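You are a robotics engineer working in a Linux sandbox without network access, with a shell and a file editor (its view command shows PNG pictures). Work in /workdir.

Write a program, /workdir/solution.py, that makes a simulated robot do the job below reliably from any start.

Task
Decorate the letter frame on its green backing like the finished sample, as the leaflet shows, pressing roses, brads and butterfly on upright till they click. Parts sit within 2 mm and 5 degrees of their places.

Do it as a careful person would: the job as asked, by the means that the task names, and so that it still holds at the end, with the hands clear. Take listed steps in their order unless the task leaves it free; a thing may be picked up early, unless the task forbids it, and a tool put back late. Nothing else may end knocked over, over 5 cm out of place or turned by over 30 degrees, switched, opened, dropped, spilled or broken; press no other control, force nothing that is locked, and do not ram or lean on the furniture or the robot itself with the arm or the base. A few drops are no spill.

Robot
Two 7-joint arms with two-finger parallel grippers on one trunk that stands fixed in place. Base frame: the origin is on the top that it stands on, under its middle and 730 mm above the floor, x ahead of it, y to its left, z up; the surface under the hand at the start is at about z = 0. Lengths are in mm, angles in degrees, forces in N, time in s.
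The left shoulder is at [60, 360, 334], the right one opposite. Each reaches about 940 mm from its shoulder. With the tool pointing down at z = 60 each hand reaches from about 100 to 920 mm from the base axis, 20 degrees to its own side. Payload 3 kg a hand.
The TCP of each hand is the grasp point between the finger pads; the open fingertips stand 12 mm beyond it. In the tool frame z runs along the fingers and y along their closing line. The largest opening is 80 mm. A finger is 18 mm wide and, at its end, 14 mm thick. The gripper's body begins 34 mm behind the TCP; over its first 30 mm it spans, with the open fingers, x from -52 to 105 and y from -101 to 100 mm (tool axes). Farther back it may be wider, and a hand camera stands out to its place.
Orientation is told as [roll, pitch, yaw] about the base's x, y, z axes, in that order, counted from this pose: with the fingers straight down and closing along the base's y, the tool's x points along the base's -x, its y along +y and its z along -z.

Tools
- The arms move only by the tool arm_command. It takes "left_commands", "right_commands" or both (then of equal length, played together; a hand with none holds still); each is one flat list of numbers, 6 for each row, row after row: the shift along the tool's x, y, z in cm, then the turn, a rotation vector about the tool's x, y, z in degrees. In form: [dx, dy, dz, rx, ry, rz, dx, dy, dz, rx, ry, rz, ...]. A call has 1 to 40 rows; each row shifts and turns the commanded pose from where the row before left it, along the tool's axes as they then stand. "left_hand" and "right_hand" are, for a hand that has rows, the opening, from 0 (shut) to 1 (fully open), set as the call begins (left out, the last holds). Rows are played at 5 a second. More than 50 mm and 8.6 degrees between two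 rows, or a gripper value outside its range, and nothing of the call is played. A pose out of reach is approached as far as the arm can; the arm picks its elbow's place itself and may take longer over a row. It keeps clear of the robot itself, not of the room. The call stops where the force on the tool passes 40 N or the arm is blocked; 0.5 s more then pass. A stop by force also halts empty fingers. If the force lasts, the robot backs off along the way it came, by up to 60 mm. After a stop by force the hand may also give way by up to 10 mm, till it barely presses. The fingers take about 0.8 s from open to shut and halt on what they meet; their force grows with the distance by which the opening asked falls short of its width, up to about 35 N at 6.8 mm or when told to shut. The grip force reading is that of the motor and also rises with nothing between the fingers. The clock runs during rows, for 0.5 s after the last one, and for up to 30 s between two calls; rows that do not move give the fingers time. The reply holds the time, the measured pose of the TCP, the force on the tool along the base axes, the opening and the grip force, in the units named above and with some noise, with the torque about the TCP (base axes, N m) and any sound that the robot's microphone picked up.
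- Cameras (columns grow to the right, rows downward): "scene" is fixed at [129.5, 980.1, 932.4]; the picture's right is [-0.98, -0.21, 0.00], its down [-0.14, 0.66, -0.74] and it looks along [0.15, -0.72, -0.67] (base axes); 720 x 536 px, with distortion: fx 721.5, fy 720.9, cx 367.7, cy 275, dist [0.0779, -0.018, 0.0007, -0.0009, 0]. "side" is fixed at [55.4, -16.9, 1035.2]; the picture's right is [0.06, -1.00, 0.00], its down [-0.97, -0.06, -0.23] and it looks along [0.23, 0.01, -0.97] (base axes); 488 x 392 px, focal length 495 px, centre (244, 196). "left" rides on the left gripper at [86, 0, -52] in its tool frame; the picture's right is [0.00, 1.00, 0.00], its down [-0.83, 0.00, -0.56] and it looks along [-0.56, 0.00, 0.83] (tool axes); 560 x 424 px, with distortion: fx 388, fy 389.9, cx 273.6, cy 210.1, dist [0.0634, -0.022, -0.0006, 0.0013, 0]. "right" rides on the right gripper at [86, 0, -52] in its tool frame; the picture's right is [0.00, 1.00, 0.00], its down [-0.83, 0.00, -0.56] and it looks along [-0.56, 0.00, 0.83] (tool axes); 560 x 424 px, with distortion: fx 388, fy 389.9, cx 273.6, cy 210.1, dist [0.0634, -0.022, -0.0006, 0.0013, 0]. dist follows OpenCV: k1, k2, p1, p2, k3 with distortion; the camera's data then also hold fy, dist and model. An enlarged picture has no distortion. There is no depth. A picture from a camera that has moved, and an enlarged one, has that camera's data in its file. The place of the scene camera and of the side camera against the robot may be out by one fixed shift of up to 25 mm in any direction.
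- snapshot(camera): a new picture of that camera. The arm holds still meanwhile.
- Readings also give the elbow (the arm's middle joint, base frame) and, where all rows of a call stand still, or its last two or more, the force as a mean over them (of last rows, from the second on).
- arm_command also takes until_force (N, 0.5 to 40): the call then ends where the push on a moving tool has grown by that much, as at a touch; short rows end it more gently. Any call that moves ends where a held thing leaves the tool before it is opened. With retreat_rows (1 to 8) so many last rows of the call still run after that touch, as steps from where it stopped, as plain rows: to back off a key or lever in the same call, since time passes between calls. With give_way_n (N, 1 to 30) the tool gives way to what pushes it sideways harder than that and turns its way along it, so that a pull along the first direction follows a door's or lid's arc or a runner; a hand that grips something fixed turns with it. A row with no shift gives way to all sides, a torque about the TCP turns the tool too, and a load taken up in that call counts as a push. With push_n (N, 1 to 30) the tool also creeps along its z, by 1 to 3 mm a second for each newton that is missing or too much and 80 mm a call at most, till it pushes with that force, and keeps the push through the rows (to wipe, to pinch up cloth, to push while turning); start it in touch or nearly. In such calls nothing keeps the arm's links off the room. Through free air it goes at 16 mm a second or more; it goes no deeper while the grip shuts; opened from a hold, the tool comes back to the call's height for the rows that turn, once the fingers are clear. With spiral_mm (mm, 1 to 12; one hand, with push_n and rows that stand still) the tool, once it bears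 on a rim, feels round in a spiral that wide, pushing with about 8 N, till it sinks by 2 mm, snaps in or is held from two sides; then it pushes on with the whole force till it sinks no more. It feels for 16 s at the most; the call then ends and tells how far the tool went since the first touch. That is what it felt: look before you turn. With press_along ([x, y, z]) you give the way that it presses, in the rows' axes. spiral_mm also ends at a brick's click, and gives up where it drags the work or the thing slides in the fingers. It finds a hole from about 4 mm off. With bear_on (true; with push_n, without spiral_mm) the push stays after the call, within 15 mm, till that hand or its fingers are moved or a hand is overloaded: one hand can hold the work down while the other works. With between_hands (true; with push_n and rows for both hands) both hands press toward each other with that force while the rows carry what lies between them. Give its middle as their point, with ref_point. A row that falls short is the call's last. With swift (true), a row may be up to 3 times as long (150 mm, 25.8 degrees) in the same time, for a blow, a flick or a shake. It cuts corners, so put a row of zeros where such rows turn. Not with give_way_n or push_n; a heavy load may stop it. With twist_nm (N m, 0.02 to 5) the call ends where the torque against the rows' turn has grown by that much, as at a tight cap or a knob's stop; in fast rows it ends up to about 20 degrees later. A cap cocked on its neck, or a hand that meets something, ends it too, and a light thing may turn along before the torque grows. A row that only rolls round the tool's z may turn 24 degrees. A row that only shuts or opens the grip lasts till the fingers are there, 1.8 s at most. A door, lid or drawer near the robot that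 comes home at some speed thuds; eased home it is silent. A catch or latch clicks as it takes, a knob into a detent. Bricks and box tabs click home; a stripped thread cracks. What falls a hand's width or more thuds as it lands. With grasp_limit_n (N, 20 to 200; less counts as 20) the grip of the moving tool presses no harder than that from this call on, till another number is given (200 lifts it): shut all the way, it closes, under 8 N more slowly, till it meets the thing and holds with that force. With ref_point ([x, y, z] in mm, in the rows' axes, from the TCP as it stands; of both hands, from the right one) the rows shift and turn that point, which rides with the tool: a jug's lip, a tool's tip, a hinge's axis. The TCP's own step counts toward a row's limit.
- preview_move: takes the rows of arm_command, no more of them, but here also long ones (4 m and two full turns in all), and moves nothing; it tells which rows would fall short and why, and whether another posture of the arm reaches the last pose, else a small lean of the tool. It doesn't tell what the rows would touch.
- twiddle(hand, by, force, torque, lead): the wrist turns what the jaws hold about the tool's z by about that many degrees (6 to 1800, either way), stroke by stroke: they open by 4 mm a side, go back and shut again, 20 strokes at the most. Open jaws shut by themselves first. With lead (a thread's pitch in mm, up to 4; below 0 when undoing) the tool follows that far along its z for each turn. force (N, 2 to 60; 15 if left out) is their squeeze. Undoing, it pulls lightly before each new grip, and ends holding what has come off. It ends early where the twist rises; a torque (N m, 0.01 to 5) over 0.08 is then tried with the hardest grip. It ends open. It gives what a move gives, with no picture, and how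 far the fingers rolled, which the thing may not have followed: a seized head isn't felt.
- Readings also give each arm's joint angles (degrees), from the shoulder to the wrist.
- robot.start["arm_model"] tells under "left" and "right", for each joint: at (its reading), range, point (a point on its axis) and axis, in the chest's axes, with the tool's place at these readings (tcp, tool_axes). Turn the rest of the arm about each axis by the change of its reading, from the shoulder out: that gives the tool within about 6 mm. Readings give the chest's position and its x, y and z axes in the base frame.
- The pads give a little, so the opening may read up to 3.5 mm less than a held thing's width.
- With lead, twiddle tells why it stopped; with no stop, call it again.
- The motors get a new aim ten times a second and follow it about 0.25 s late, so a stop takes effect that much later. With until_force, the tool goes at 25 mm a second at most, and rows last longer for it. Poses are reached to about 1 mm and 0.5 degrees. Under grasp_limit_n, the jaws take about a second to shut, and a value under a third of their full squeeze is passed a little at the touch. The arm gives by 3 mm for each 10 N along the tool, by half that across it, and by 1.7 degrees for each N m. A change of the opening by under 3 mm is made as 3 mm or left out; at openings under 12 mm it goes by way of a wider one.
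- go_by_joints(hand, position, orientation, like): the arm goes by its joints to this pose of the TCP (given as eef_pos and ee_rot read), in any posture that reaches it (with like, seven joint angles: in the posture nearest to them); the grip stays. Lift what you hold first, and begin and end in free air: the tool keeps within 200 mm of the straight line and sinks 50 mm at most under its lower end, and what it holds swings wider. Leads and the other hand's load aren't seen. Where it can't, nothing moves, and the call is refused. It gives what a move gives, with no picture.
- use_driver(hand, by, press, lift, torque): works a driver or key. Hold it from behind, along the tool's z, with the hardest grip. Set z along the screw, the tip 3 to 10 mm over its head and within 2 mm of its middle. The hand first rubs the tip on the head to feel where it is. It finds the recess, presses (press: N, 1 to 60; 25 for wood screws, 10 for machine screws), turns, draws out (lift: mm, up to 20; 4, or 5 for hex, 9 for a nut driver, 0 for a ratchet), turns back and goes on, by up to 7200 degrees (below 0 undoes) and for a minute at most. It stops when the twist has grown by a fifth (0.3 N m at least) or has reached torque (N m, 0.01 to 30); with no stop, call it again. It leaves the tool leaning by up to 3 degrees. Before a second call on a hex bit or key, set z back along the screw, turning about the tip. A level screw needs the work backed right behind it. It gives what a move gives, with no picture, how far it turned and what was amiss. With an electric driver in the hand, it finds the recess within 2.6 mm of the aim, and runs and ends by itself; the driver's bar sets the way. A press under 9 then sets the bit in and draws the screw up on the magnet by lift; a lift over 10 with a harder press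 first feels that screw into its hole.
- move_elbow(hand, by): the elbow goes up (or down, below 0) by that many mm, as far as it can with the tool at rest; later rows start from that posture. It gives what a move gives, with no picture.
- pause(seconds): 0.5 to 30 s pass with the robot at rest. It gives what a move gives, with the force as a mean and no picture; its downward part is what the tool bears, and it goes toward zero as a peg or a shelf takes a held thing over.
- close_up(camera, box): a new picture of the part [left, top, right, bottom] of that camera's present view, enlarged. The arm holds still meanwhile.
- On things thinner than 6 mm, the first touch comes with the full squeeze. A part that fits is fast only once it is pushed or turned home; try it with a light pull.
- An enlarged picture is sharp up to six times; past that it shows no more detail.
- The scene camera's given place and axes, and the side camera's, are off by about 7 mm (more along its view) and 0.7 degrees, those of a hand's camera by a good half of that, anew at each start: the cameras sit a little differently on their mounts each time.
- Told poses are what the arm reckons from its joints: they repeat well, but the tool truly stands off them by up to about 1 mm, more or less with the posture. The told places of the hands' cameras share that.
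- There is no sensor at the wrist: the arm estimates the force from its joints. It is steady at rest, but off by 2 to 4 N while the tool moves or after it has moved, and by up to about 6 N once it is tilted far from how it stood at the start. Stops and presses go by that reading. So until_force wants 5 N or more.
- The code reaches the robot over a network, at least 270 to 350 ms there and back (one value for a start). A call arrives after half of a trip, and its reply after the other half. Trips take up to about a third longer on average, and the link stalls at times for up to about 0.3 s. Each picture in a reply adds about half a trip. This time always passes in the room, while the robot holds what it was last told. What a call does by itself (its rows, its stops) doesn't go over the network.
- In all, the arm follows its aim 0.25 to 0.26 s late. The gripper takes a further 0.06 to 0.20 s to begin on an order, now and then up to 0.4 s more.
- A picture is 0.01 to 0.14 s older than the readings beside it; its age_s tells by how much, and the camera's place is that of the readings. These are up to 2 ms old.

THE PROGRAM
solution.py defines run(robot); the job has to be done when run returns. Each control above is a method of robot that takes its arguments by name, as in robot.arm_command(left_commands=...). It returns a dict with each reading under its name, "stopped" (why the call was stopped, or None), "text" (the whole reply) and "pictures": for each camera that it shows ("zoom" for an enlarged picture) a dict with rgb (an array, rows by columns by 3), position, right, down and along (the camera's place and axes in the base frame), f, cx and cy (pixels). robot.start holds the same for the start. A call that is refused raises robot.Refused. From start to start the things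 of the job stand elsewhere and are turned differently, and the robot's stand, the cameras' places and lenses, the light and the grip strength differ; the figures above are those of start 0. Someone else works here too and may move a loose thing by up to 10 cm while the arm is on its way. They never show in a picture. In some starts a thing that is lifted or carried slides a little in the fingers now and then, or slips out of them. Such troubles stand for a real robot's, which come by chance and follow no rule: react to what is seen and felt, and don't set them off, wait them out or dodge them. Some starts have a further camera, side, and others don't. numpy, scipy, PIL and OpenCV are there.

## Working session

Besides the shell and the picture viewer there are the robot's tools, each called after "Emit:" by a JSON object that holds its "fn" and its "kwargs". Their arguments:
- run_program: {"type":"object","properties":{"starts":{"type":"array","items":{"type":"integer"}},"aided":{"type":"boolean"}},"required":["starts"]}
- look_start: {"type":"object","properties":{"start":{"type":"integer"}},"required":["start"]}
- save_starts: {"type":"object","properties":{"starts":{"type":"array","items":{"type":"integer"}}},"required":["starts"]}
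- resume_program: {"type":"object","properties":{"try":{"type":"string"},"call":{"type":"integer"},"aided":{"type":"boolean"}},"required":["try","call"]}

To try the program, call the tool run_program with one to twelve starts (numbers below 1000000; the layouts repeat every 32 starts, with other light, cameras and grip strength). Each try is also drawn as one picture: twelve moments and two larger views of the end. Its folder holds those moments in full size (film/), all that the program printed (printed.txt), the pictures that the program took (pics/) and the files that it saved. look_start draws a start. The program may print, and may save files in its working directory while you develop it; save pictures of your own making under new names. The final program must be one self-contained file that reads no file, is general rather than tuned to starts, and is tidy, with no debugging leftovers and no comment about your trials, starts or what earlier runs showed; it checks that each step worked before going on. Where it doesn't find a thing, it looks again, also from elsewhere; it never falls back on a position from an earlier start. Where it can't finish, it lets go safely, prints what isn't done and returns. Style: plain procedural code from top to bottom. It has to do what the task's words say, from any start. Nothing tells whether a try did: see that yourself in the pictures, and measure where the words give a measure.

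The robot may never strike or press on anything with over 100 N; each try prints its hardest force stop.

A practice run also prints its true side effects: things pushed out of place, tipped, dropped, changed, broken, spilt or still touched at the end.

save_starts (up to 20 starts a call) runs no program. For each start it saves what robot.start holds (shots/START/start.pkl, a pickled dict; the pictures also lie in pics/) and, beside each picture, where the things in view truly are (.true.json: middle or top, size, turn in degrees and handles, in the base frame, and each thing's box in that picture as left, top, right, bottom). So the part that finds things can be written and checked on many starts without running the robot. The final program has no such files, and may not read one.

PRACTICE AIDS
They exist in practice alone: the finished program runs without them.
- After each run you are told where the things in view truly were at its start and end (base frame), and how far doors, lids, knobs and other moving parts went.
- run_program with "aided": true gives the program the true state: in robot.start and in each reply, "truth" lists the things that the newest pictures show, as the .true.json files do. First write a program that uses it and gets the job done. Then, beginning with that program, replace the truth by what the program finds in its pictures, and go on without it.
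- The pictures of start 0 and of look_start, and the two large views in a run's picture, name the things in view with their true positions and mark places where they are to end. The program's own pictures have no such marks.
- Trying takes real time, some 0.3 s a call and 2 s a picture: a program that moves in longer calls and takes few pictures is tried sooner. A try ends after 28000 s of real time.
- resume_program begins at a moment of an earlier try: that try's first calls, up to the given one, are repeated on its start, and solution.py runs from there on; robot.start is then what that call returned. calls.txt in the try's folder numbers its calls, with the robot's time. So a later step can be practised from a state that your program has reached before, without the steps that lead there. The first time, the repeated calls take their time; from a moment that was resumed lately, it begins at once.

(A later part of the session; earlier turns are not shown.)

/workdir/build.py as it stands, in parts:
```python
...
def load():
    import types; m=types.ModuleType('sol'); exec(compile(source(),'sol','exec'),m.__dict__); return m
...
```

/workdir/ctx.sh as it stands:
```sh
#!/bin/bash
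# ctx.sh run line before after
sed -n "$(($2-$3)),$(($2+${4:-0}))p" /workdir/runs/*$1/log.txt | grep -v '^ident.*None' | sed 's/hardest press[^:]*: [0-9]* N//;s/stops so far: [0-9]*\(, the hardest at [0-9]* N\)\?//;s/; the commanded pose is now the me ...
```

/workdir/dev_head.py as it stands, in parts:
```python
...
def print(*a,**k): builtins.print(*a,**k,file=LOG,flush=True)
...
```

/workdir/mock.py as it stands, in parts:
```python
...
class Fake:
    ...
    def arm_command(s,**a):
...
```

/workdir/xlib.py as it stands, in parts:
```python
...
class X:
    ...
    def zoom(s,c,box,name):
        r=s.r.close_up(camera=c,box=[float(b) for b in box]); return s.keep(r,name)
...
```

```bash
cd /workdir && W=200 ./ctx.sh 044_start396 484 62 0; W=200 ./ctx.sh 044_start396 518 14 0
```

```text
inspect collar [325.6,-145.8,22.4] yaw 54.4 tilt 0.5 s0.83 [0.6,0.6,0.3] 
SEAT collar [-60,-26,8] t 612.8 real 1103 cpu 60 call 372 OK [0,0,0] yaw 0.3 tilt 0.0 [0,0,0.3] s0.83 
plan pearl left [186.6,-113.9,22] yaw -56 lean 0 w 14 cost 2.6 direct
 [373] t616.6 go_ l [194.7,-125.5,152.9] [-0.2,-0.2,-55.9] F[-0.5,2.6,-0.7] o54.2/0.1 [38,12,36,137,-12,34,27] 
 [374] t617.7 arm l [195,-125.6,152.8] [-0.2,-0.2,-56] F[-0.5,2.5,-0.8] o54.2/0.1 
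ident 127 1 [187,-114,6] pearl [185.9,-114.4,6] yaw 0.8 tilt 0.0 m34 s0.99 o0.06
plan pearl left [186,-114.4,22] yaw -55 lean 0 w 14 cost -5.2 direct
 [376] t620.0 arm l [185.9,-114.2,67.4] [-0.1,-0.1,-55.5] F[-1.7,1.8,0.3] o22.7/0.1 
measure [127, 128] pearl [185.9,-114.5,5.7] yaw -3.5 tilt 0.7 s0.97 moved [-0.04,-0.11,-0.3] [0.4,0.5,-4.3]
settle pearl [185.9,-114.5,6] yaw -7.4 tilt 0.0
plan pearl left [185.9,-114.5,22] yaw -64 lean 0 w 14 cost -8.5 direct
 [378] t624.0 arm l [185.9,-114.3,22.6] [0,-0.1,-63.8] F[-2,2.4,0.7] o22.7/0.1 
 [379] t626.6 arm l [185.9,-114.2,22.6] [0,-0.1,-63.8] F[-2,2.4,0.7] o12.8/32.5 
hold 129 pearl shift [0,0.09,0.42] turn [-0.1,-0,0.1] s0.94 at [-0.2,0.1,16.2] axis [-0.001,-0.002,-1]
 [381] t629.6 arm l [192.5,-127.1,146] [0,-0.1,-63.7] F[0.8,2.5,-1.3] o12.8/33.2 
 [382] t631.4 go_ l [372.5,-163.8,124.5] [-0.5,9.5,-17.1] F[-1.5,3.1,0.7] o12.8/33.1 [38,32,21,108,-6,50,44] 
 [383] t633.4 go_ l [443.9,-275.2,168.6] [0,-0.2,3.7] F[-1.3,2.2,-2.5] o12.8/32.8 [49,46,14,76,-12,60,68] 
 [384] t634.5 arm l [443.9,-275.2,169.5] [0,-0.2,4] F[-1.8,1.9,-1.2] o12.8/33.1 
base [130] frame [351.43,-206.65,14.02] -89.67 moved [-0.05,-0.54,-0.02] s0.85
 [386] t636.6 arm l [429.6,-276.1,84.2] [0,-0.2,4] F[-1.3,1.6,0.2] o12.8/33.0 
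base [130, 131] frame [351.54,-206.51,14.05] -89.67 moved [0.11,0.14,0.03] s0.79
hold 132 pearl shift [-0.02,-0.02,0] turn [-0,-0.1,0] s0.97 at [-0.2,0.1,16.2] axis [0.001,-0.002,-1]
goal [429.7,-276.1,39.1]
 [389] t641.1 arm l [429.5,-276.6,40.3] [-0.1,-0.2,4] F[-1.6,2.4,3] o12.8/32.9 
 [390] t642.8 arm l [429.7,-276.7,40.2] [-0.2,-0.3,3.9] F[-2.7,3.2,8.4] o12.8/32.9 
 [391] t644.4 arm l [429.8,-276.7,40.1] [-0.2,-0.3,4] F[-4.5,6.3,14.1] o12.8/32.9 
 [392] t646.0 arm l [430.1,-277,39.8] [-0.1,-0.3,4] F[-6.3,9.4,19.6] o12.8/32.7 
 [393] t647.7 arm l [430.1,-276.6,38.4] [-0.4,-0.5,4] F[-3,5.4,20.5] o12.8/33.8 
 [394] t649.3 arm l [429.7,-276.5,38.7] [-0.1,-0.3,4] F[-1.3,1.6,3.3] o12.8/32.9 
 [395] t650.9 arm l [429.8,-276.7,36.7] [-0.3,0.1,4] F[-0.9,1.8,0.1] o18.9/0.2 
 [396] t652.8 arm l [429.6,-276.3,86.3] [-0.3,0.1,4] F[-2,3.1,-1.1] o18.9/0.0 
 [398] t654.9 arm l [444.3,-275.6,145.9] [-0.3,0.2,4] F[-1.8,0.7,1.1] o18.9/0.0 
measure [133, 134] pearl [429.7,-276.4,24.5] yaw 58.5 tilt 0.9 s0.89 moved [-0.3,-0.02,2.87] [0.1,-0.6,-1.9]
inspect pearl [429.8,-276.4,24.1] yaw 57.2 tilt 0.1 s0.89 [0.4,2.1,0.2] 
 [400] t657.1 arm l [429.7,-276.6,75.2] [0,-0.2,4] F[-1.8,0.6,-1.2] o0.0/25.3 
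 [401] t660.2 arm l [430.3,-277.3,51.7] [0,-0.2,4] F[-0.5,3.6,-0.2] o0.0/25.3 TOUCH
 [402] t661.9 arm l [430.2,-277.4,51.6] [-0.1,-0.3,4] F[-1.7,2.3,4.6] o0.0/25.8 
 [403] t663.6 arm l [430.4,-277.6,51.4] [-0.2,-0.3,4] F[-2.1,3.2,9.3] o0.0/25.3 
 [404] t665.2 arm l [430.3,-278.2,51.2] [-0.3,-0.4,4] F[-2.7,3.7,13.7] o0.0/25.6 
 [405] t666.8 arm l [430.3,-278.9,50.7] [-0.4,-0.5,4.1] F[-2.3,6.1,16.5] o0.0/25.6 
 [406] t668.5 arm l [430.5,-278.9,50.6] [-0.4,-0.5,4.1] F[-3,7.4,22.6] o0.0/25.7 
 [407] t670.0 arm l [430.8,-279,50.5] [-0.5,-0.6,4.1] F[-4.1,10.3,28.2] o0.0/26.0 
 [408] t671.9 arm l [430.4,-277.4,51.6] [-0.1,-0.3,4] F[-0.7,0.4,3.2] o0.0/25.7 
 [409] t674.0 arm l [429.7,-277.3,101.3] [0,-0.2,4] F[-2.9,1.3,-2.3] o0.0/25.3 
 [410] t676.1 arm l [429.8,-277.2,101.5] [0,-0.2,4] F[-3,1.4,-2.3] o50.4/0.1 
 [412] t678.1 arm l [444.3,-276.1,145.8] [0,-0.2,4] F[-1.6,1.1,-1.5] o50.4/0.0 
measure [135, 136] pearl [429.9,-276.1,22.9] yaw 53.7 tilt 1.8 s0.87 moved [0.04,0.34,-1.19] [-0.3,1.7,-3.5]
inspect pearl [430,-276.1,22.8] yaw 54.9 tilt 1.2 s0.88 [0.2,0.9,0.4] 
 [414] t680.2 arm l [430.6,-276,75.1] [-0.1,0.3,4.1] F[-0.9,0.9,-0.7] o0.0/21.7 
 [415] t683.4 arm l [430.5,-276.7,51.7] [-0.2,0.3,4.1] F[-1.3,1.8,1.6] o0.0/20.8 TOUCH
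 [416] t685.0 arm l [430.4,-276.5,51.6] [-0.3,0.3,4.1] F[-1.1,1.9,6.6] o0.0/21.5 
 [417] t686.7 arm l [430.7,-276.9,51.3] [-0.4,0.2,4.1] F[-2.6,3,11.7] o0.0/21.3 
 [418] t688.3 arm l [431,-276.9,51.1] [-0.5,0.1,4.1] F[-2.7,3.6,16.2] o0.0/21.1 
 [419] t690.0 arm l [431,-277.3,50.6] [-0.6,0.1,4.1] F[-2.1,4.1,18.3] o0.0/21.6 
 [420] t691.6 arm l [431.4,-277.6,50.6] [-0.6,0.1,4.1] F[-3.2,6.8,23.9] o0.0/21.1 
 [421] t693.3 arm l [431.4,-277.5,50.4] [-0.8,0,4.1] F[-3.9,7.4,29.1] o0.0/21.1 
 [422] t695.1 arm l [430.9,-276.4,51.5] [-0.3,0.2,4.1] F[-0.3,2.3,5.3] o0.0/21.1 
 [423] t697.3 arm l [430.4,-275.4,100.9] [-0.2,0.3,4.1] F[-2.2,1.7,-0.4] o0.0/21.4 
 [424] t699.3 arm l [430,-275.6,100.7] [0,-0.1,4.1] F[-1.1,1.9,-0.3] o50.2/0.0 
 [426] t701.2 arm l [445,-274.4,146.4] [0,0,4.2] F[-1.8,1.6,-0.6] o50.2/0.1 
measure [137, 138] pearl [430.4,-276,22.1] yaw 53.5 tilt 3.6 s0.89 moved [0.37,0.07,-0.7] [-0.2,2.5,-1.5]
inspect pearl [430.4,-276,22.5] yaw 52.4 tilt 1.3 s0.89 [0.6,0.6,0.1] 
SEAT pearl [70,78,8] t 701.2 real 1476 cpu 62 call 427 OK [0,0,0] yaw 0.1 tilt 0.0 [0,0,0.1] s0.89 gave no click
--
base [142, 143] frame [352.13,-206.36,14.04] -89.98 moved [-0.12,-0.12,0.03] s0.86
hold 144 pearl shift [-0.01,0,0.09] turn [-0,-0,0] s0.92 at [-0.1,0,16.1] axis [0.005,0,-1]
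goal [441.1,-253.3,39]
 [444] t729.6 arm l [441.4,-253.8,40.4] [0,0.3,-108.4] F[-1.8,3.8,1.5] o12.8/33.1 
 [445] t731.3 arm l [441.4,-253.9,40.3] [0,0.3,-108.4] F[-3.6,6.7,6.6] o12.8/32.7 
 [446] t732.9 arm l [441.4,-253.9,40.2] [0.1,0.2,-108.4] F[-3.7,6.6,11.5] o12.8/32.5 
 [447] t734.5 arm l [441.3,-254,40] [0.1,0.2,-108.4] F[-5.4,9.4,17] o12.8/33.1 
 [448] t736.3 arm l [440.9,-253.6,38] [0.1,0.1,-108.4] F[-6.2,7.6,21] o12.8/32.9 heard: snap 
 [449] t738.0 arm l [440.9,-253.6,38.1] [0,0.3,-108.4] F[-3.1,2.8,3.7] o12.8/33.4 
 [450] t739.6 arm l [440.9,-253.7,37] [0,0.3,-108.4] F[-2.4,2.7,0] o18.9/0.0 
 [451] t741.6 arm l [441.2,-254.3,87.4] [0,0.2,-108.4] F[-0.4,2.3,-1.1] o18.9/0.0 
 [453] t743.7 arm l [435.9,-268.9,146.2] [-0.1,0.3,-108.4] F[-0.9,2.6,2.1] o18.9/0.0 
measure [145, 146] pearl [441.4,-253.3,22] yaw -115.8 tilt 3.3 s0.86 moved [0.45,0.31,0.91] [3.1,-0.9,4]
inspect pearl [441.4,-253.4,22.3] yaw -117.8 tilt 1.2 s0.85 [0.3,0.4,0.2] clicked
SEAT pearl [47,89,8] t 743.7 real 1626 cpu 64 call 454 OK [0,0,0] yaw 0.2 tilt 0.0 [0,0,0.2] s0.85 
--
```

```bash
cd /workdir && cat src/44_kinds.py; grep -n "collar" runs/044_start392/log.txt | grep -v "^ident" | cut -c1-170 | head -70
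```

```text
SHAPES = make_shapes()


def kind_of(name, tint, tips, grips, waist=None, tipped=(), period=360, press=None, force=25, squeeze=80):
    """What there is to know about a kind of part.

    tint: its colour; tips: the lowest level for the fingertips, the one that its seat needs, and the highest;
    grips: the middle, direction and width of each grip that suits its seat;
    waist: where a round part is held when it lies tipped over; tipped: the tilts at which it then rests;
    press: how it is pressed on, if it is to click; force and squeeze: how hard and how far the fingers may shut on it.
    """
    return SimpleNamespace(shape=SHAPES[name], tint=np.array(tint), tips=tips, grips=grips, waist=waist, tipped=tipped, period=period,
                           press=press, force=force, squeeze=squeeze, soft=squeeze < 6)


def brad_kind(name, tint, width, waist, tipped, period=360, press="from above"):
    """A brad's rim has sixteen facets; it keeps its turn only when gripped across two of them."""
    grips = [(0, 0, angle, width) for angle in np.arange(11.25, 180, 22.5)]
    return kind_of(name, tint, (2.5, 4, 5.8), grips, waist, tipped, period, press, 40)


def rose_kind(name, tint, width, waist, tilt, press="held", squeeze=7.5):
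    """A rose has twelve facets, and is gripped across two of them for the same reason."""
    grips = [(0, 0, angle, width) for angle in range(15, 180, 30)]
    return kind_of(name, tint, (5, 6, 9), grips, waist, (tilt, 180), 360, press, 25, squeeze)


KINDS = {
    "frame": kind_of("frame", (-0.05, 0.03), (1.6, 1.6, 3), [(-60, 4, 0, 44), (60, 4, 0, 44), (0, 81, 90, 42), (0, -77, 90, 50)]),
    "curled swirl": kind_of("curled swirl", (0.40, -0.28), (3, 3, 6), [(1.9, -16.2, 44, 12.3), (0, 12, 0, 28.5)]),
    "long swirl": kind_of("long swirl", (0.42, -0.30), (3, 3, 6), [(8.4, 0.1, 174, 12.6), (6.6, -8.1, 164, 13)]),
    "letter": kind_of("letter", (0.44, -0.42), (6, 9.5, 10.3), [(0, 4, 0, 45.6)]),
    "butterfly": kind_of("butterfly", (0.53, -0.56), (4.5, 7, 7.8), [(0, -1.1, 90, 26.5)], press="from above"),
    "collar": kind_of("collar", (-0.13, -0.43), (2, 2, 3),
                      [(*turn(2, a)[:2, 0] * 2.5, a + 1.4, 48.9) for a in range(0, 360, 72)], tipped=(28, 50), period=72, squeeze=0.9),
    "pearl": brad_kind("pearl", (0.10, -0.10), 14, 7, (98, 125, 150, 175), 1, "held"),
    "brass brad": brad_kind("brass brad", (0.39, -0.64), 17.6, 5, (33, 90, 180)),
    "steel brad": brad_kind("steel brad", (0.12, -0.08), 17.6, 5, (33, 90, 180)),
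    "teal rose": rose_kind("teal rose", (-0.32, -0.21), 23.6, 12, 62),
    "pink rose": rose_kind("pink rose", (0.52, 0.02), 32, 13, 45),
    "cream rose": rose_kind("cream rose", (0.11, -0.32), 35.8, 14, 38, "from above", 2.8)}

# The leaflet's order: each part, what it sits on, its place there, and how far its pegs stand up.
DESIGN = [
    ("frame", "backing", (0, 0, 0), 8),
    ("curled swirl", "frame", (-65, 70, 8), 5), ("long swirl", "frame", (65, -60, 8), 5), ("letter", "backing", (0, 0, 0), 5),
    ("butterfly", "frame", (0, 81, 8), 5), ("collar", "frame", (60, 40, 8), 13), ("collar", "frame", (-60, -26, 8), 13),
    ("pearl", "frame", (70, 78, 8), 5), ("pearl", "frame", (47, 89, 8), 5),
    ("brass brad", "frame", (-20, -75, 8), 5), ("steel brad", "frame", (4, -75, 8), 5), ("steel brad", "frame", (28, -75, 8), 5),
    ("teal rose", "frame", (-62, 21, 8), 5), ("teal rose", "frame", (63, -5, 8), 5), ("teal rose", "frame", (-55, -78, 8), 5),
    ("pink rose", "frame", (60, 40, 16), 5), ("cream rose", "frame", (-60, -26, 16), 5)]
FRAME_PEGS = [(-74, 78, 13), (-59, 50, 13), (72.5, -45, 13), (63, -84, 13)] + [
    (u, v, z + rise) for kind, base, (u, v, z), rise in DESIGN if base == "frame" and "swirl" not in kind]
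ORANGE_TINT = np.array([0.40, -0.635])
29:ident 18 11 [170.0,-177.0,6.0] collar [169.3,-165.1,12.8] yaw -76.9 tilt 22.1 m128 s0.85 o0.02
37:LOOSE 10 [('frame', '[172.0,158.0,5.0]', 2, 639), ('brass brad', '[190.0,-107.0,6.0]', 1, 56), ('butterfly', '[221.0,-47.0,6.0]', 1, 105), ('steel brad', '[292.0,-66.0
60:ident 36 11 [316.0,-433.0,6.0] collar [316.7,-418.3,12.8] yaw 96.4 tilt 0.6 m164 s0.92 o0.06
72:LOOSE 17 [('frame', '[172.0,158.0,5.0]', 2, 639), ('brass brad', '[190.0,-107.0,6.0]', 1, 56), ('butterfly', '[221.0,-47.0,6.0]', 1, 105), ('steel brad', '[292.0,-66.0
264:plan collar left [319.3,-417.8,28.1] yaw -64 lean -23 w 48.9 cost 18.8 STAGE
268:ident 93 1 [317.0,-418.0,6.0] collar [316.6,-415.7,6.5] yaw 24.6 tilt 0.5 m136 s0.90 o0.01
269:plan collar left [319.2,-415.2,21.8] yaw -64 lean -23 w 48.9 cost 10.8 STAGE
271:measure [93, 94] collar [315.2,-412.7,11.1] yaw 24.3 tilt 2.2 s0.47 moved [-1.43,3.05,4.58] [2.0,1.7,-0.3]
272:Setback: the collar does not show as it should
279:ident 96 11 [372.0,-402.0,6.0] collar [381.2,-414.5,12.3] yaw -47.1 tilt 2.0 m167 s0.93 o0.03
280:plan collar right [380.1,-417.2,26.3] yaw -28 lean 1 w 48.9 cost 8.7 direct
284:ident 97 1 [381.0,-415.0,6.0] collar [382.9,-414.5,6.7] yaw 24.7 tilt 1.3 m161 s0.92 o0.02
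285:plan collar right [381.4,-416.7,20.7] yaw -28 lean -1 w 48.9 cost 1.1 direct
287:measure [97, 98] collar [383.0,-414.7,6.0] yaw 24.6 tilt 1.1 s0.87 moved [0.13,-0.17,-0.67] [-0.4,0.2,-0.1]
288:settle collar [382.9,-414.6,6.1] yaw 24.6 tilt 0.0
289:plan collar right [381.7,-416.8,20.1] yaw -28 lean 0 w 48.9 cost -5.2 direct
294:hold 99 collar shift [0.01,0.07,0.04] turn [0.0,-0.4,-0.0] s0.74 at [-0.1,2.6,13.7] axis [0.006,-0.001,-1.0]
296:hold 100 collar shift [-0.01,0.03,0.03] turn [-0.0,-0.3,-0.0] s0.76 at [-0.1,2.6,13.7] axis [0.011,-0.002,-1.0]
303:hold 103 collar shift [-0.01,0.02,-0.03] turn [-0.0,-0.2,-0.0] s0.81 at [-0.1,2.6,13.7] axis [0.014,-0.002,-1.0]
306:hold 104 collar shift [1.19,0.0,-1.69] turn [-1.5,-9.0,0.1] s0.84 at [0.4,2.8,12.0] axis [0.17,-0.028,-0.985]
307:Setback: the collar has missed its peg
310:hold 105 collar shift [0.04,-0.03,0.02] turn [0.0,-0.2,0.2] s0.82 at [0.4,2.7,12.0] axis [0.174,-0.027,-0.984]
321:plan collar left [408.1,-353.4,22.9] yaw 36 lean -1 w 48.9 cost 6.7 direct
328:ident 106 1 [409.0,-355.0,6.0] collar [410.3,-355.5,6.5] yaw 52.7 tilt 1.1 m161 s0.92 o0.02
329:plan collar left [408.3,-353.9,22.4] yaw 36 lean 0 w 48.9 cost -4.6 direct
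331:measure [106, 107] collar [410.1,-355.7,7.1] yaw 52.7 tilt 0.3 s0.92 moved [0.49,0.3,-1.31] [0.3,-0.6,-0.0]
332:settle collar [410.4,-355.5,6.3] yaw 52.6 tilt 0.0
333:plan collar left [409.0,-353.4,20.3] yaw 36 lean 0 w 48.9 cost -10.8 direct
337:hold 108 collar shift [0.01,-0.08,0.63] turn [-0.1,-0.6,-0.0] s0.79 at [0.1,-2.6,14.2] axis [0.012,-0.003,-1.0]
339:hold 109 collar shift [-0.02,-0.01,0.06] turn [0.1,-0.1,-0.0] s0.76 at [0.1,-2.6,14.3] axis [0.013,-0.002,-1.0]
345:hold 112 collar shift [-0.01,0.01,-0.0] turn [-0.2,-0.1,-0.0] s0.78 at [0.0,-2.5,14.3] axis [0.015,-0.005,-1.0]
348:hold 113 collar shift [-0.02,-0.01,-0.02] turn [0.0,-0.0,-0.0] s0.77 at [0.0,-2.6,14.3] axis [0.015,-0.005,-1.0]
353:measure [114, 115] collar [390.6,-265.8,21.7] yaw -17.2 tilt 0.8 s0.83 moved [0.19,-0.36,0.65] [-0.6,-0.3,0.5]
354:inspect collar [390.6,-265.8,21.7] yaw -17.2 tilt 0.7 s0.82 [0.5,0.6,0.5] 
355:SEAT collar [60.0,40.0,8.0] t 531.5 real 965 cpu 75 call 316 OK [0.0,0.0,0.0] yaw 0.5 tilt 0.0 [0.0,0.0,0.5] s0.82 
356:plan collar left [166.4,-166.7,29.6] yaw 11 lean 28 w 48.9 cost 18.7 STAGE
360:ident 116 1 [168.0,-165.0,0.0] collar [167.0,-165.5,7.3] yaw -4.2 tilt 21.9 m154 s0.90 o0.03
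361:plan collar left [165.0,-167.0,24.2] yaw 11 lean 31 w 48.9 cost 10.7 STAGE
363:measure [116, 117] collar [167.0,-165.8,5.4] yaw -4.0 tilt 20.8 s0.89 moved [-0.04,-0.35,-1.89] [-0.6,1.1,-0.1]
364:plan collar left [164.5,-167.4,22.3] yaw 12 lean 29 w 48.9 cost 4.7 STAGE
386:Setback: the fingers did not close on the collar as they should
389:plan collar left [165.5,-164.8,22.4] yaw -15 lean 32 w 48.9 cost 18.8 STAGE
393:ident 118 1 [166.0,-166.0,0.0] collar [161.3,-168.5,4.3] yaw -7.5 tilt 8.8 m158 s0.90 o0.03
394:plan collar left [161.7,-167.0,21.4] yaw -21 lean 37 w 48.9 cost 11.6 STAGE
396:measure [118, 119] collar [161.0,-168.1,1.5] yaw -7.4 tilt 6.7 s0.88 moved [-0.28,0.43,-2.83] [0.9,2.0,0.2]
397:plan collar left [163.0,-167.2,20.3] yaw -21 lean 43 w 48.9 cost 22.6 STAGE
413:hold 120 collar shift [1.03,-0.52,-1.23] turn [0.3,1.7,1.0] s0.73 at [-10.8,-3.2,14.0] axis [0.736,0.016,-0.677]
415:Setback: the collar has slipped out of the fingers
421:ident 123 11 [174.0,-181.0,6.0] collar [162.0,-169.0,5.9] yaw -7.6 tilt 6.6 m151 s0.88 o0.03
422:plan collar left [164.4,-170.6,22.8] yaw 10 lean 46 w 48.9 cost 19.6 STAGE
427:ident 124 1 [162.0,-169.0,0.0] collar [161.1,-168.8,0.6] yaw -7.7 tilt 5.2 m154 s0.89 o0.02
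428:plan collar left [148.1,-167.1,15.6] yaw -10 lean 45 w 36.5 cost 31.4 STAGE
430:measure [124, 125] collar [161.1,-168.6,0.8] yaw -7.7 tilt 5.6 s0.84 moved [-0.02,0.16,0.16] [0.1,-0.4,0.1]
431:plan collar left [148.1,-167.0,15.7] yaw -10 lean 45 w 36.5 cost 22.6 STAGE
436:hold 126 collar shift [-0.17,0.35,-0.35] turn [-0.7,-1.4,-2.7] s0.77 at [-19.4,1.1,0.9] axis [0.785,-0.06,-0.617]
438:hold 127 collar shift [0.01,-0.0,0.05] turn [-0.0,-0.2,-0.1] s0.84 at [-19.4,1.1,0.9] axis [0.787,-0.061,-0.614]
440:hold 128 collar shift [-0.02,-0.14,-0.06] turn [1.3,-0.7,2.1] s0.86 at [-19.5,0.8,0.8] axis [0.795,-0.018,-0.606]
449:plan collar left [321.4,18.8,20.6] yaw -86 lean 1 w 48.9 cost 1.5 direct
453:ident 129 1 [319.0,19.0,6.0] collar [319.0,18.9,6.6] yaw 74.9 tilt 1.1 m164 s0.93 o0.04
454:plan collar left [321.5,19.4,20.9] yaw -86 lean -1 w 48.9 cost -6.7 direct
456:measure [129, 130] collar [319.1,18.6,5.5] yaw 2.9 tilt 1.2 s0.87 moved [0.03,-0.49,-1.41] [-0.5,0.1,0.0]
457:settle collar [319.1,18.9,5.9] yaw 3.0 tilt 0.0
458:plan collar left [321.6,19.0,19.9] yaw -86 lean 0 w 48.9 cost -12.3 direct
467:hold 131 collar shift [0.05,0.04,0.5] turn [-0.1,-0.5,-0.0] s0.79 at [0.5,-2.4,14.3] axis [0.011,-0.004,-1.0]
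469:hold 132 collar shift [0.03,0.01,-0.02] turn [-0.1,-0.3,-0.0] s0.78 at [0.5,-2.4,14.3] axis [0.016,-0.006,-1.0]
475:hold 135 collar shift [0.03,-0.02,0.01] turn [0.1,-0.0,0.0] s0.75 at [0.5,-2.4,14.3] axis [0.017,-0.004,-1.0]
478:hold 136 collar shift [2.83,0.12,-2.65] turn [1.9,9.4,-0.2] s0.79 at [4.0,-2.5,11.6] axis [-0.147,0.03,-0.989]
479:Setback: the collar has missed its peg
482:hold 137 collar shift [-0.15,-0.06,0.15] turn [-0.3,0.1,0.1] s0.78 at [3.8,-2.5,11.7] axis [-0.149,0.023,-0.988]
492:plan collar left [346.1,2.9,22.5] yaw -72 lean 1 w 48.9 cost 1.1 direct
```

```bash
cd /workdir && cat > clicks.py <<'EOF'
import glob,re,sys
pat=re.compile(r'\[(\d+)\] t[\d.]+ arm (\w) \[([^\]]*)\] \[[^\]]*\] F\[([^\]]*)\] o([\d.]+)/([\d.]+)')
for f in sorted(sum([glob.glob(f'runs/{p}*/log.txt') for p in sys.argv[2:]],[])):
    ev=[];cur=[];out=[]
    for l in open(f):
        m=pat.search(l)
        if m:
            p=eval(m[3]);F=eval(m[4]);o=float(m[5])
            if F[2]>6 or 'snap' in l: cur.append((m[2],p,F,o,'snap' in l or 'click' in l))
            elif cur:
                top=max(cur,key=lambda c:c[2][2])
                if top[2][2]>11 or any(c[4] for c in cur): ev.append(f"{top[0]}{'A' if top[3]<1 else 'H'} F{top[2][2]:.0f}({top[2][0]:.0f},{top[2][1]:.0f}) z{cur[0][1][2]:.1f}>{cur[-1][1][2]:.1f}{'*' if any(c[4] for c in cur) else ''}")
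                cur=[]
        if l.startswith('SEAT'):
            if sys.argv[1] in l: out.append(l.split('[')[0][5:8]+l.split('[')[1][:3]+' '+' '.join(ev))
            ev=[]
    print(f[5:17],' | '.join(out))
EOF
python3 clicks.py pearl 039 040 042 044; python3 clicks.py '' 044_start396
```

```text
039_start258 pea70. rH F22(-4,-2) z39.6>38.6* | pea47. rH F24(-5,-1) z38.9>38.2*
039_start271 pea70. lH F19(-3,8) z39.3>38.1* | pea47. lH F18(-4,7) z39.4>38.1*
039_start279 pea70. lH F20(-3,5) z39.5>38.2* | pea47. lH F19(-6,4) z38.8>37.7*
039_start282 pea70. rH F18(-1,-2) z38.7>37.6* | pea47. rH F22(-4,-5) z38.9>37.7*
039_start288 pea70. rH F15(-4,-1) z38.0>37.0* | pea47. rH F26(-7,-3) z38.5>37.4*
039_start289 pea70. lH F21(-2,4) z39.3>35.7* | pea47. rH F20(-3,-0) z39.0>37.7*
039_start291 pea70. rH F20(-3,-2) z39.1>37.8* | pea47. rH F23(-5,-3) z40.9>39.9*
039_start293 pea70. rH F19(-2,-3) z39.0>37.6* | pea47. rH F20(-5,-4) z38.5>37.2*
039_start294 pea70. lH F17(-3,4) z39.8>38.4* | pea47. lH F20(-3,3) z39.4>36.7*
039_start295 pea70. lH F24(-2,2) z40.7>39.4* | pea47. rH F15(-6,-2) z38.8>37.7*
039_start303 pea70. lH F17(-2,3) z39.4>38.2* | pea47. lH F21(-4,4) z39.3>37.9*
039_start305 pea70. rH F19(-2,-2) z38.8>37.8* | pea47. rH F22(-3,-1) z39.2>36.9*
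040_start323 pea70. lH F16(-4,2) z38.6>37.6* | pea47. lH F18(-3,5) z38.9>37.8*
040_start325 pea70. rH F24(-5,-4) z38.9>37.6* | pea47. rH F18(-3,-2) z38.7>37.8*
040_start327 pea70. lH F13(-0,3) z38.7>37.9* | pea47. rH F19(-4,-4) z38.6>37.5*
040_start332 pea70. lH F16(-5,7) z39.8>38.9* | pea47. lH F18(-3,5) z39.4>38.1*
040_start336 pea70. rH F24(-7,-6) z40.1>38.9* | pea47. rH F16(-6,-3) z39.2>38.3*
040_start338 pea70. rH F16(-4,-3) z39.1>38.0* | pea47. rH F18(-4,-2) z39.8>38.8*
040_start340 pea70. rH F21(-4,-6) z38.5>37.4* | pea47. rH F18(-6,-6) z38.2>37.0*
040_start342 pea70. rH F22(-1,-3) z39.9>38.5* | pea47. rH F20(-3,-1) z39.0>37.8*
040_start344 
040_start346 pea70. rH F17(-3,-3) z39.1>37.8* | pea47. rH F18(-4,-4) z39.5>38.4*
040_start348 pea70. lH F21(-5,5) z39.6>38.4* | pea47. rH F-1(-0,1) z40.6>40.6*
040_start350 pea70. rH F22(-2,-4) z39.8>38.5 rA F32(-3,-5) z50.2>48.8* | pea47. rH F15(0,-2) z38.3>37.2*
042_start353 pea70. lH F18(-2,5) z39.0>37.7* | pea47. lH F19(-2,3) z39.3>38.0*
042_start361 pea70. rH F16(-3,-4) z39.4>38.4* | pea47. rH F22(-4,-5) z39.3>38.1*
042_start362 pea70. rH F18(-3,-6) z39.2>38.2* | pea47. lH F20(-3,4) z39.2>37.7 lA F30(-4,4) z50.5>49.4*
042_start363 pea70. rH F19(-6,-2) z38.3>37.3* | pea47. rH F13(-4,-3) z38.5>37.7*
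042_start365 pea70. rH F21(-4,1) z39.3>37.9* | pea47. rH F15(-2,0) z38.8>37.8*
042_start367 pea70. lH F22(-3,7) z38.5>37.0* | pea47. rH F20(-4,-0) z39.3>37.8*
042_start371 pea70. rH F19(-5,-7) z39.4>38.0* | pea47. rH F20(-6,-4) z39.4>37.1*
042_start373 pea70. rH F17(-2,-4) z38.5>37.7* | pea47. rH F16(-4,-5) z38.4>37.6*
042_start377 pea70. lH F24(-2,4) z39.1>37.6* | pea47. rH F24(-4,-1) z39.0>37.5*
042_start379 pea70. rH F22(-6,-3) z38.9>37.9* | pea47. rH F19(-5,-4) z39.3>38.5*
042_start381 pea70. rH F20(-6,-1) z39.6>36.0 rA F19(-3,-2) z50.1>49.5* | pea47. lH F14(-4,3) z40.1>38.7*
042_start383 pea70. lH F20(-1,6) z39.1>38.0* | pea47. rH F22(-4,-4) z39.1>38.0*
044_start385 pea70. rH F15(-3,-1) z38.8>37.9* | pea47. rH F20(-5,0) z39.0>37.0*
044_start392 pea70. lH F17(-4,9) z39.1>38.0* | pea47. lH F16(-5,9) z38.4>37.4*
044_start396 pea70. lH F20(-3,5) z40.2>38.4 lA F28(-4,10) z51.4>50.5 lA F29(-4,7) z51.6>50.4 | pea47. lH F21(-6,8) z40.3>38.0*
044_start396 fra0.0  | cur-65  | lon65.  | let0.0  | but0.0 lA F20(-6,7) z51.0>50.0* | col60.  | col-60  | pea70. lH F20(-3,5) z40.2>38.4 lA F28(-4,10) z51.4>50.5 lA F29(-4,7) z51.6>50.4 | pea47. lH F21(-6,8) z40.3>38.0* | bra-20 lA F18(-6,6) z47.3>46.2* | ste4.0 lA F19(-3,8) z47.2>46.0* | ste28. lA F17(-5,8) z47.2>46.2* | tea-62 lH F9(-4,6) z40.4>40.4* | tea63. lH F8(-4,6) z40.2>40.2* | tea-55 rH F-1(-0,1) z40.7>40.7* | pin60. lH F14(-5,6) z50.0>48.7* | cre-60 lA F3(-1,-0) z64.3>64.3*
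```

```bash
cd /workdir && cat > seq.py <<'EOF'
import sys,json,glob,os,numpy as np
d=sys.argv[1]; lo,hi=map(float,sys.argv[2:4])
calls=[l.split() for l in open(d+'/calls.txt')]
pics=sorted(glob.glob(d+'/pics/*zoom.json'))
cu=[c for c in calls if c[3]=='close_up']
print(len(pics),len(cu),pics[:3],cu[:3])
pm={c[0]:p for c,p in zip(cu,pics)}
out='';last=0
for c in calls:
    t=float(c[1])
    if lo<=t<=hi:
        if c[0] in pm:
            j=json.load(open(pm[c[0]])); a=j['along']
            out+=f" |{c[0]} t{t:.0f} {os.path.basename(pm[c[0]])[:3]} cam{np.round(j['position']).astype(int).tolist()} h{np.degrees(np.arctan2(a[1],a[0])):.0f}\n".replace(', ',',')
        else: out+=f" {c[3][0]}{t-last:.0f}"
    last=t
print(out)
EOF
python3 seq.py runs/043_start396 380 760
```

```text
256 256 ['runs/043_start396/pics/005_zoom.json', 'runs/043_start396/pics/008_zoom.json', 'runs/043_start396/pics/012_zoom.json'] [['4', '5.6', 's', 'close_up'], ['7', '9.4', 's', 'close_up'], ['10', '13.3', 's', 'close_up']]
 g2 g2 a1 |231 t385 271 cam[243,-82,201] h166
 a2 |233 t387 273 cam[259,-88,120] h164
 a4 a3 |236 t394 277 cam[258,-84,77] h167
 a3 g2 g2 a1 |241 t402 282 cam[432,-133,224] h-90
 a2 |243 t404 284 cam[431,-119,138] h-90
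 |244 t405 285 cam[431,-119,139] h-90
 a4 a2 a2 |248 t413 289 cam[432,-117,145] h-91
 a2 |250 t414 291 cam[433,-132,196] h-91
 a2 a3 a2 a2 a2 a2 a2 a2 a2 |260 t432 302 cam[432,-120,152] h-89
 a2 |262 t434 304 cam[432,-135,197] h-89
 g4 g2 a1 a2 |267 t444 310 cam[331,-413,235] h-118
 a3 |269 t447 312 cam[309,-456,164] h-119
 a4 a2 a1 |273 t456 316 cam[299,-473,121] h-118
 a3 |275 t458 318 cam[323,-427,232] h-118
 a1 |277 t460 320 cam[323,-427,232] h-118
 g3 a1 a2 a3 a2 a2 a2 g2 a1 a2 |288 t480 332 cam[301,-306,204] h-42
 a2 |290 t483 334 cam[290,-296,119] h-42
 a4 a2 a1 a1 |295 t491 340 cam[291,-296,73] h-42
 a3 |297 t494 342 cam[302,-306,198] h-42
 g2 a1 |300 t498 345 cam[337,-224,220] h-34
 a2 |302 t500 347 cam[324,-215,136] h-34
 |303 t500 348 cam[324,-215,136] h-34
 a3 |305 t504 350 cam[324,-216,100] h-34
 a2 a2 a2 |309 t510 354 cam[323,-216,140] h-34
 a2 |311 t512 356 cam[336,-224,199] h-34
 g4 g2 g2 g2 a1 a2 |318 t527 364 cam[257,-535,209] h-19
 a2 |320 t529 366 cam[248,-506,116] h-29
 a4 a2 a1 |324 t537 370 cam[248,-505,68] h-29
 a3 |326 t540 372 cam[260,-513,195] h-30
 g3 g2 g2 g2 a1 |332 t552 379 cam[310,-213,216] h74
 a2 |334 t554 381 cam[305,-228,132] h74
 |335 t554 382 cam[305,-228,132] h74
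 a3 |337 t558 384 cam[305,-228,96] h75
 a2 a2 a2 |341 t564 388 cam[306,-227,137] h75
 a2 |343 t566 390 cam[311,-214,196] h75
 g5 g2 g2 g2 g3 a1 |350 t582 398 cam[224,-174,205] h122
 a2 |352 t584 400 cam[231,-188,120] h122
 a4 a2 |355 t591 403 cam[235,-186,74] h125
 a3 g2 g2 g3 g3 a1 |362 t604 410 cam[359,-282,220] h5
 a2 |364 t606 412 cam[344,-282,135] h5
 |365 t607 413 cam[344,-282,136] h5
 a4 a2 a2 a2 a2 a2 a2 a2 |374 t623 423 cam[344,-283,139] h5
 a2 |376 t625 425 cam[359,-282,198] h5
 a2 a3 a2 a2 a2 a2 a2 a2 a2 a2 |387 t644 437 cam[345,-284,153] h4
 a2 |389 t646 439 cam[360,-281,198] h4
 a2 a3 a2 a2 a2 a2 a2 a2 a2 a2 |400 t666 450 cam[346,-281,154] h4
 a2 |402 t668 452 cam[360,-280,197] h4
 g4 a1 |405 t673 455 cam[415,-98,205] h7
 a2 |407 t675 458 cam[400,-97,120] h5
 a3 a2 |410 t681 461 cam[399,-94,74] h3
 a3 g2 g2 a1 |415 t689 466 cam[463,-184,221] h-108
 a2 |417 t692 468 cam[469,-172,135] h-109
 |418 t692 469 cam[469,-172,136] h-109
 a4 a2 a2 a2 a1 a2 a2 |426 t706 477 cam[469,-171,139] h-109
 a2 |428 t708 479 cam[464,-185,198] h-108
 g3 a1 |431 t713 483 cam[195,92,225] h164
 a3 |433 t716 485 cam[161,101,158] h163
 a4 a3 |436 t722 488 cam[143,106,118] h162
 a3 a1 |439 t726 491 cam[197,88,235] h162
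 g4 a1 a2 a3 a2 a2 a2 g3 a1 |449 t746 501 cam[259,105,205] h-99
 a5 |451 t752 504 cam[259,119,120] h-98
 a3 a3 |454 t758 507 cam[259,120,74] h-98
```

```bash
cd /workdir && python3 seq.py runs/043_start396 0 2000 | grep -n -B1 -A1 -E "(g[0-9]+.*){5,}" | cut -c1-260; echo; python3 seq.py runs/043_start385 0 2000 | grep -n -B1 -A1 -E "(g[0-9]+.*){5,}" | cut -c1-260
```

```text
63- a2 a1 |140 t232 171 cam[408,-524,220] h-17
64: g3 g1 a2 a2 a3 a2 a2 a2 g3 g2 g2 a1 |153 t257 186 cam[318,-64,205] h4
65- a2 |155 t259 188 cam[304,-38,118] h-7
--
78- a2 a1 |194 t322 231 cam[280,-205,197] h1
79: g4 g2 a1 a2 a3 a2 a2 a2 g3 g3 g2 a1 |207 t347 245 cam[304,-59,211] h30
80- a2 |209 t349 247 cam[291,-68,125] h31
--
121- a2 |343 t566 390 cam[311,-214,196] h75
122: g5 g2 g2 g2 g3 a1 |350 t582 398 cam[224,-174,205] h122
123- a2 |352 t584 400 cam[231,-188,120] h122
--
199- a3 a1 |640 t1060 699 cam[259,-501,232] h144
200: g4 a1 a2 a3 a2 a2 a2 g3 g2 a2 g1 a2 g1 a2 g1 a2 g1 a2 g1 a2 g3 g2 g2 a1 |665 t1107 725 cam[391,-429,209] h122
201- a2 |667 t1109 727 cam[395,-446,121] h121
--
226- a2 a1 |751 t1255 813 cam[230,-335,232] h170
227: g4 g2 a1 a2 a3 a2 a2 a2 g3 g3 g2 a1 |764 t1282 827 cam[348,-289,209] h-88
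228- a2 |766 t1285 829 cam[352,-271,123] h-90

53- a3 a1 |124 t268 103 cam[352,-206,313] h-9
54: g5 g2 a1 a2 a3 a2 a2 a2 g3 g2 g3 a1 |137 t296 103 cam[352,-206,313] h-9
55- a2 |139 t298 106 cam[289,-10,72] h0
--
71- a3 a1 |186 t382 178 cam[362,-138,220] h-1
72: g3 g2 g2 a1 a2 a3 a2 a2 a2 g2 g2 g2 g3 g2 a1 |202 t414 181 cam[347,-139,135] h-1
73- a2 |204 t416 182 cam[347,-139,136] h-1
--
107- a1 |314 t607 311 cam[252,117,206] h162
108: g6 a1 a2 a3 a2 a2 a2 g3 g3 a2 g3 a2 g3 g3 g2 a1 a2 |332 t648 313 cam[265,111,122] h163
109- a2 |334 t651 317 cam[266,107,75] h161
--
113- |348 t675 330 cam[432,-118,144] h-90
114: g3 g2 a1 g2 a2 g1 g2 g2 g3 g2 g2 a1 a2 |362 t701 332 cam[432,-133,196] h-90
115- a2 |364 t704 342 cam[434,-117,149] h-90
--
252- a3 a1 |807 t1445 817 cam[162,-226,226] h113
253: g5 g2 g2 a1 a2 a3 a2 a2 a2 g3 g3 g3 a1 |821 t1476 819 cam[174,-256,148] h113
254- a2 |823 t1479 822 cam[178,-266,104] h113
```

```bash
cd /workdir && sed -i "s|pics=sorted(glob.glob(d+'/pics/\*zoom.json'))|pics=sorted(glob.glob(d+'/pics/*zoom.json'),key=lambda f:int(os.path.basename(f).split('_')[0]))|; s|print(len(pics).*||" seq.py && python3 seq.py runs/043_start385 560 800; python3 seq.py runs/043_start396 1030 1135; cat runs/043_start396/pics/699_zoom.json; cat runs/043_start396/pics/000_left.json | tr -d ' \n'; cat runs/043_start396/pics/000_right.json | tr -d ' \n'
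```

```text
 a2 |286 t561 330 cam[432,-118,144] h-90
 a2 |288 t563 332 cam[432,-133,196] h-90
 a2 a3 a2 a2 a2 a1 a2 a2 |297 t579 342 cam[434,-117,149] h-90
 a2 |299 t581 344 cam[434,-133,196] h-90
 g4 g2 a1 a2 |304 t591 349 cam[308,-423,231] h168
 a3 |306 t594 351 cam[265,-411,162] h168
 a4 a2 a1 |310 t602 356 cam[244,-406,122] h168
 a3 |312 t605 358 cam[299,-417,232] h168
 a1 |314 t607 360 cam[299,-417,232] h168
 g6 a1 a2 a3 a2 a2 a2 g3 g3 a2 g3 a2 g3 g3 g2 a1 a2 |332 t648 379 cam[404,-429,203] h120
 a2 |334 t651 381 cam[411,-446,117] h120
 a4 a3 a1 |338 t659 385 cam[412,-444,71] h120
 a3 |340 t662 387 cam[404,-431,197] h120
 a2 g2 g2 g2 g2 a1 |347 t674 395 cam[362,-356,429] h-46
 |348 t675 396 cam[362,-356,429] h-46
 g3 g2 a1 g2 a2 g1 g2 g2 g3 g2 g2 a1 a2 |362 t701 411 cam[346,-439,208] h81
 a2 |364 t704 413 cam[351,-459,115] h84
 a4 a2 a1 |368 t711 417 cam[350,-458,72] h84
 a3 |370 t714 419 cam[352,-444,196] h84
 g3 g3 g3 a1 |375 t724 424 cam[334,-223,219] h-35
 a2 |377 t726 426 cam[322,-214,134] h-34
 |378 t727 427 cam[322,-214,134] h-34
 a3 |380 t731 429 cam[322,-214,99] h-35
 a2 a2 a2 |384 t737 433 cam[322,-214,139] h-34
 a2 |386 t739 436 cam[334,-223,197] h-34
 g3 g2 g2 g3 a1 a2 |393 t754 443 cam[305,-483,201] h-107
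 a2 |395 t756 445 cam[306,-466,115] h-106
 a4 a2 a1 a1 |400 t765 450 cam[305,-467,69] h-106
 a3 |402 t768 452 cam[302,-482,195] h-106
 g3 g3 g2 g3 a1 |408 t781 459 cam[347,-212,217] h110
 a2 |410 t783 461 cam[353,-226,132] h110
 |411 t783 462 cam[353,-226,132] h110
 a2 a2 g3 g2 g4 a1 |418 t797 469 cam[323,-144,430] h7
 |419 t798 470 cam[323,-144,430] h7
 |420 t799 471 cam[323,-144,430] h7
 |421 t800 472 cam[323,-144,430] h7

 a2 a2 |625 t1034 684 cam[457,-122,142] h-165
 a2 |627 t1036 686 cam[443,-125,197] h-165
 g3 g3 g2 a1 |632 t1046 691 cam[273,-516,228] h141
 a2 |634 t1049 693 cam[232,-484,166] h144
 a4 a3 |637 t1056 696 cam[214,-469,124] h144
 a3 a1 |640 t1060 699 cam[259,-501,232] h144
 g4 a1 a2 a3 a2 a2 a2 g3 g2 a2 g1 a2 g1 a2 g1 a2 g1 a2 g1 a2 g3 g2 g2 a1 |665 t1107 725 cam[391,-429,209] h122
 a2 |667 t1109 727 cam[395,-446,121] h121
 a4 a3 |670 t1116 730 cam[395,-446,76] h120
 a3 g2 g2 g2 g2 a1 |677 t1130 737 cam[278,-287,222] h15
 a2 |679 t1132 739 cam[264,-291,137] h15
 |680 t1133 740 cam[264,-291,137] h15

{"position": [258.7, -501.2, 232.4], "right": [0.5741, 0.8188, 0.0029], "down": [0.7798, -0.5457, -0.3067], "along": [-0.2495, 0.1783, -0.9519], "f": 791.9, "cx": 315.4, "cy": -9.4, "age_s": 0.063}{"position":[468.8,-77.1,311.6],"right":[-0.0016,1.0,-0.001],"down":[0.8256,0.0018,0.5641],"along":[0.5641,0.0002,-0.8256],"f":388.0,"cx":273.6,"cy":210.1,"fy":389.9,"dist":[0.0634,-0.022,-0.0006,0.0013,0],"model":"radial","age_s":0.082}{"position":[352.6,-472.6,297.1],"right":[-0.0025,1.0,-0.0013],"down":[0.8269,0.0028,0.5624],"along":[0.5624,0.0004,-0.8269],"f":388.0,"cx":273.6,"cy":210.1,"fy":389.9,"dist":[0.0634,-0.022,-0.0006,0.0013,0],"model":"radial","age_s":0.063}
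```

```bash
cd /workdir && cat > solution.py <<'EOF'
def run(robot):
    s=robot.start
    print(s['text'])
    if s['t']>660 and s['t']<680 and s['left_opening']<1:
        for i in range(9):
            r=robot.arm_command(left_commands=[0,0.05,0.15,0,0,0]+[0]*12)
            print(r['left_eef_pos'],r['left_wrist_force'],r['stopped'],[l for l in r['text'].split('\n') if 'heard' in l])
            if r['stopped'] or 'heard' in r['text']: break
        robot.arm_command(left_commands=[0,0,-2,0,0,0]*3)
    else:
        for c in ('scene','side','left','right'): robot.snapshot(camera=c)
EOF
```

```text
(no output)
```

Emit:
{"fn": "resume_program", "kwargs": {"try": "043_start385", "call": 323}}

```text
start 385: the program ran to its end; ended at 632 s after 4 calls; force stops 1, the hardest at 49 N; side effects: none; picture: runs/045_start385/film.png
truly, at the start (base frame, mm): crackled frame middle [370.0, 50.0, 17.0], turned -90.0 degrees; dotted letter middle [391.0, -369.0, 13.0], turned 93.0 degrees; curled swirl middle [160.0, -425.0, 8.0], turned -161.0 degrees; long swirl middle [427.0, -559.0, 8.0], turned -149.0 degrees; leaf collar middle [250.0, -413.0, 10.0], turned -67.0 degrees; leaf collar middle [276.0, -548.0, 10.0], turned 127.0 degrees; cream frame rose middle [166.0, -571.0, 11.0], turned -80.0 degrees; pink frame rose middle [461.0, -483.0, 16.0], turned 5.0 degrees; teal frame rose middle [179.0, -348.0, 15.0], turned -180.0 degrees; teal frame rose middle [350.0, -510.0, 15.0], turned 80.0 degrees; teal frame rose middle [160.0, -256.0, 11.0], turned -83.0 degrees; bronze butterfly middle [182.0, 135.0, 13.0], turned 159.0 degrees; brass letter brad middle [438.0, -85.0, 12.0], turned 88.0 degrees; steel letter brad middle [120.0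, -147.0, 6.0], turned 120.0 degrees; steel letter brad middle [246.0, -74.0, 12.0], turned -97.0 degrees; pearl brad middle [217.0, 63.0, 14.0], turned -115.0 degrees
truly, at the end (base frame, mm): crackled frame middle [351.0, -205.0, 25.0], turned -90.0 degrees; dotted letter middle [455.0, -366.0, 13.0], turned -38.0 degrees; curled swirl middle [420.0, -143.0, 27.0], turned -90.0 degrees; long swirl middle [292.0, -268.0, 31.0], turned -88.0 degrees; leaf collar middle [364.0, -373.0, 10.0], turned -115.0 degrees; leaf collar middle [276.0, -548.0, 10.0], turned 127.0 degrees; cream frame rose middle [166.0, -571.0, 10.0], turned -80.0 degrees; pink frame rose middle [507.0, -498.0, 12.0], turned 150.0 degrees; teal frame rose middle [179.0, -348.0, 15.0], turned -180.0 degrees; teal frame rose middle [350.0, -510.0, 15.0], turned 80.0 degrees; teal frame rose middle [160.0, -256.0, 11.0], turned -83.0 degrees; bronze butterfly middle [432.0, -205.0, 29.0], turned -90.0 degrees; brass letter brad middle [438.0, -85.0, 12.0], turned 88.0 degrees; steel letter brad middle [120.0, -147.0, 6.0], turned 120.0 degrees; steel letter brad middle [246.0, -74.0, 12.0], turned -97.0 degrees; pearl brad middle [217.0, 63.0, 14.0], turned -115.0 degrees
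t: 628.9
left_eef_pos: [493.4, 222.1, 580.4]
left_ee_rot: [2.5, -0.9, 3.1]
left_wrist_force: [0.1, 1.0, -0.7]
left_ft_torque: [-0.01, -0.1, -0.04]
left_opening: 17.9
left_finger_force: 0.0
left_joint angles: [15.6, -15.4, 2.7, 98.7, -2.0, 96.8, 21.1]
left_elbow: [55.0, 357.1, 661.0]
right_eef_pos: [341.0, -360.4, 608.3]
right_ee_rot: [-0.1, 0.0, 0.1]
right_wrist_force: [-0.8, -1.7, 0.3]
right_ft_torque: [0.28, -0.06, -0.12]
right_opening: 54.1
right_finger_force: 0.0
right_joint angles: [-0.1, -42.0, 0.0, 115.0, -0.1, 107.0, -0.2]
right_elbow: [-90.1, -360.0, 624.0]
the left wrist leant on something, up to 28 N
chest position: [0.1, 0.1, 334.1]
chest axes: [[1.0, -0.0003, 0.0002], [0.0003, 1.0, -0.0002], [-0.0002, 0.0002, 1.0]]
stops so far: 1, the hardest at 49 N
stopped (left hand): the force on the tool passed its limit at 49 N (the readings are from after the stop); the commanded pose is now the measured one
```

```bash
cd /workdir; ls runs | tail -2; cat runs/045*/printed.txt
```

```text
044_start396
045_start385
t: 628.9
left_eef_pos: [493.4, 222.1, 580.4]
left_ee_rot: [2.5, -0.9, 3.1]
left_wrist_force: [0.1, 1.0, -0.7]
left_ft_torque: [-0.01, -0.1, -0.04]
left_opening: 17.9
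left_finger_force: 0.0
left_joint angles: [15.6, -15.4, 2.7, 98.7, -2.0, 96.8, 21.1]
left_elbow: [55.0, 357.1, 661.0]
right_eef_pos: [341.0, -360.4, 608.3]
right_ee_rot: [-0.1, 0.0, 0.1]
right_wrist_force: [-0.8, -1.7, 0.3]
right_ft_torque: [0.28, -0.06, -0.12]
right_opening: 54.1
right_finger_force: 0.0
right_joint angles: [-0.1, -42.0, 0.0, 115.0, -0.1, 107.0, -0.2]
right_elbow: [-90.1, -360.0, 624.0]
the left wrist leant on something, up to 28 N
chest position: [0.1, 0.1, 334.1]
chest axes: [[1.0, -0.0003, 0.0002], [0.0003, 1.0, -0.0002], [-0.0002, 0.0002, 1.0]]
stops so far: 1, the hardest at 49 N
stopped (left hand): the force on the tool passed its limit at 49 N (the readings are from after the stop); the commanded pose is now the measured one
```

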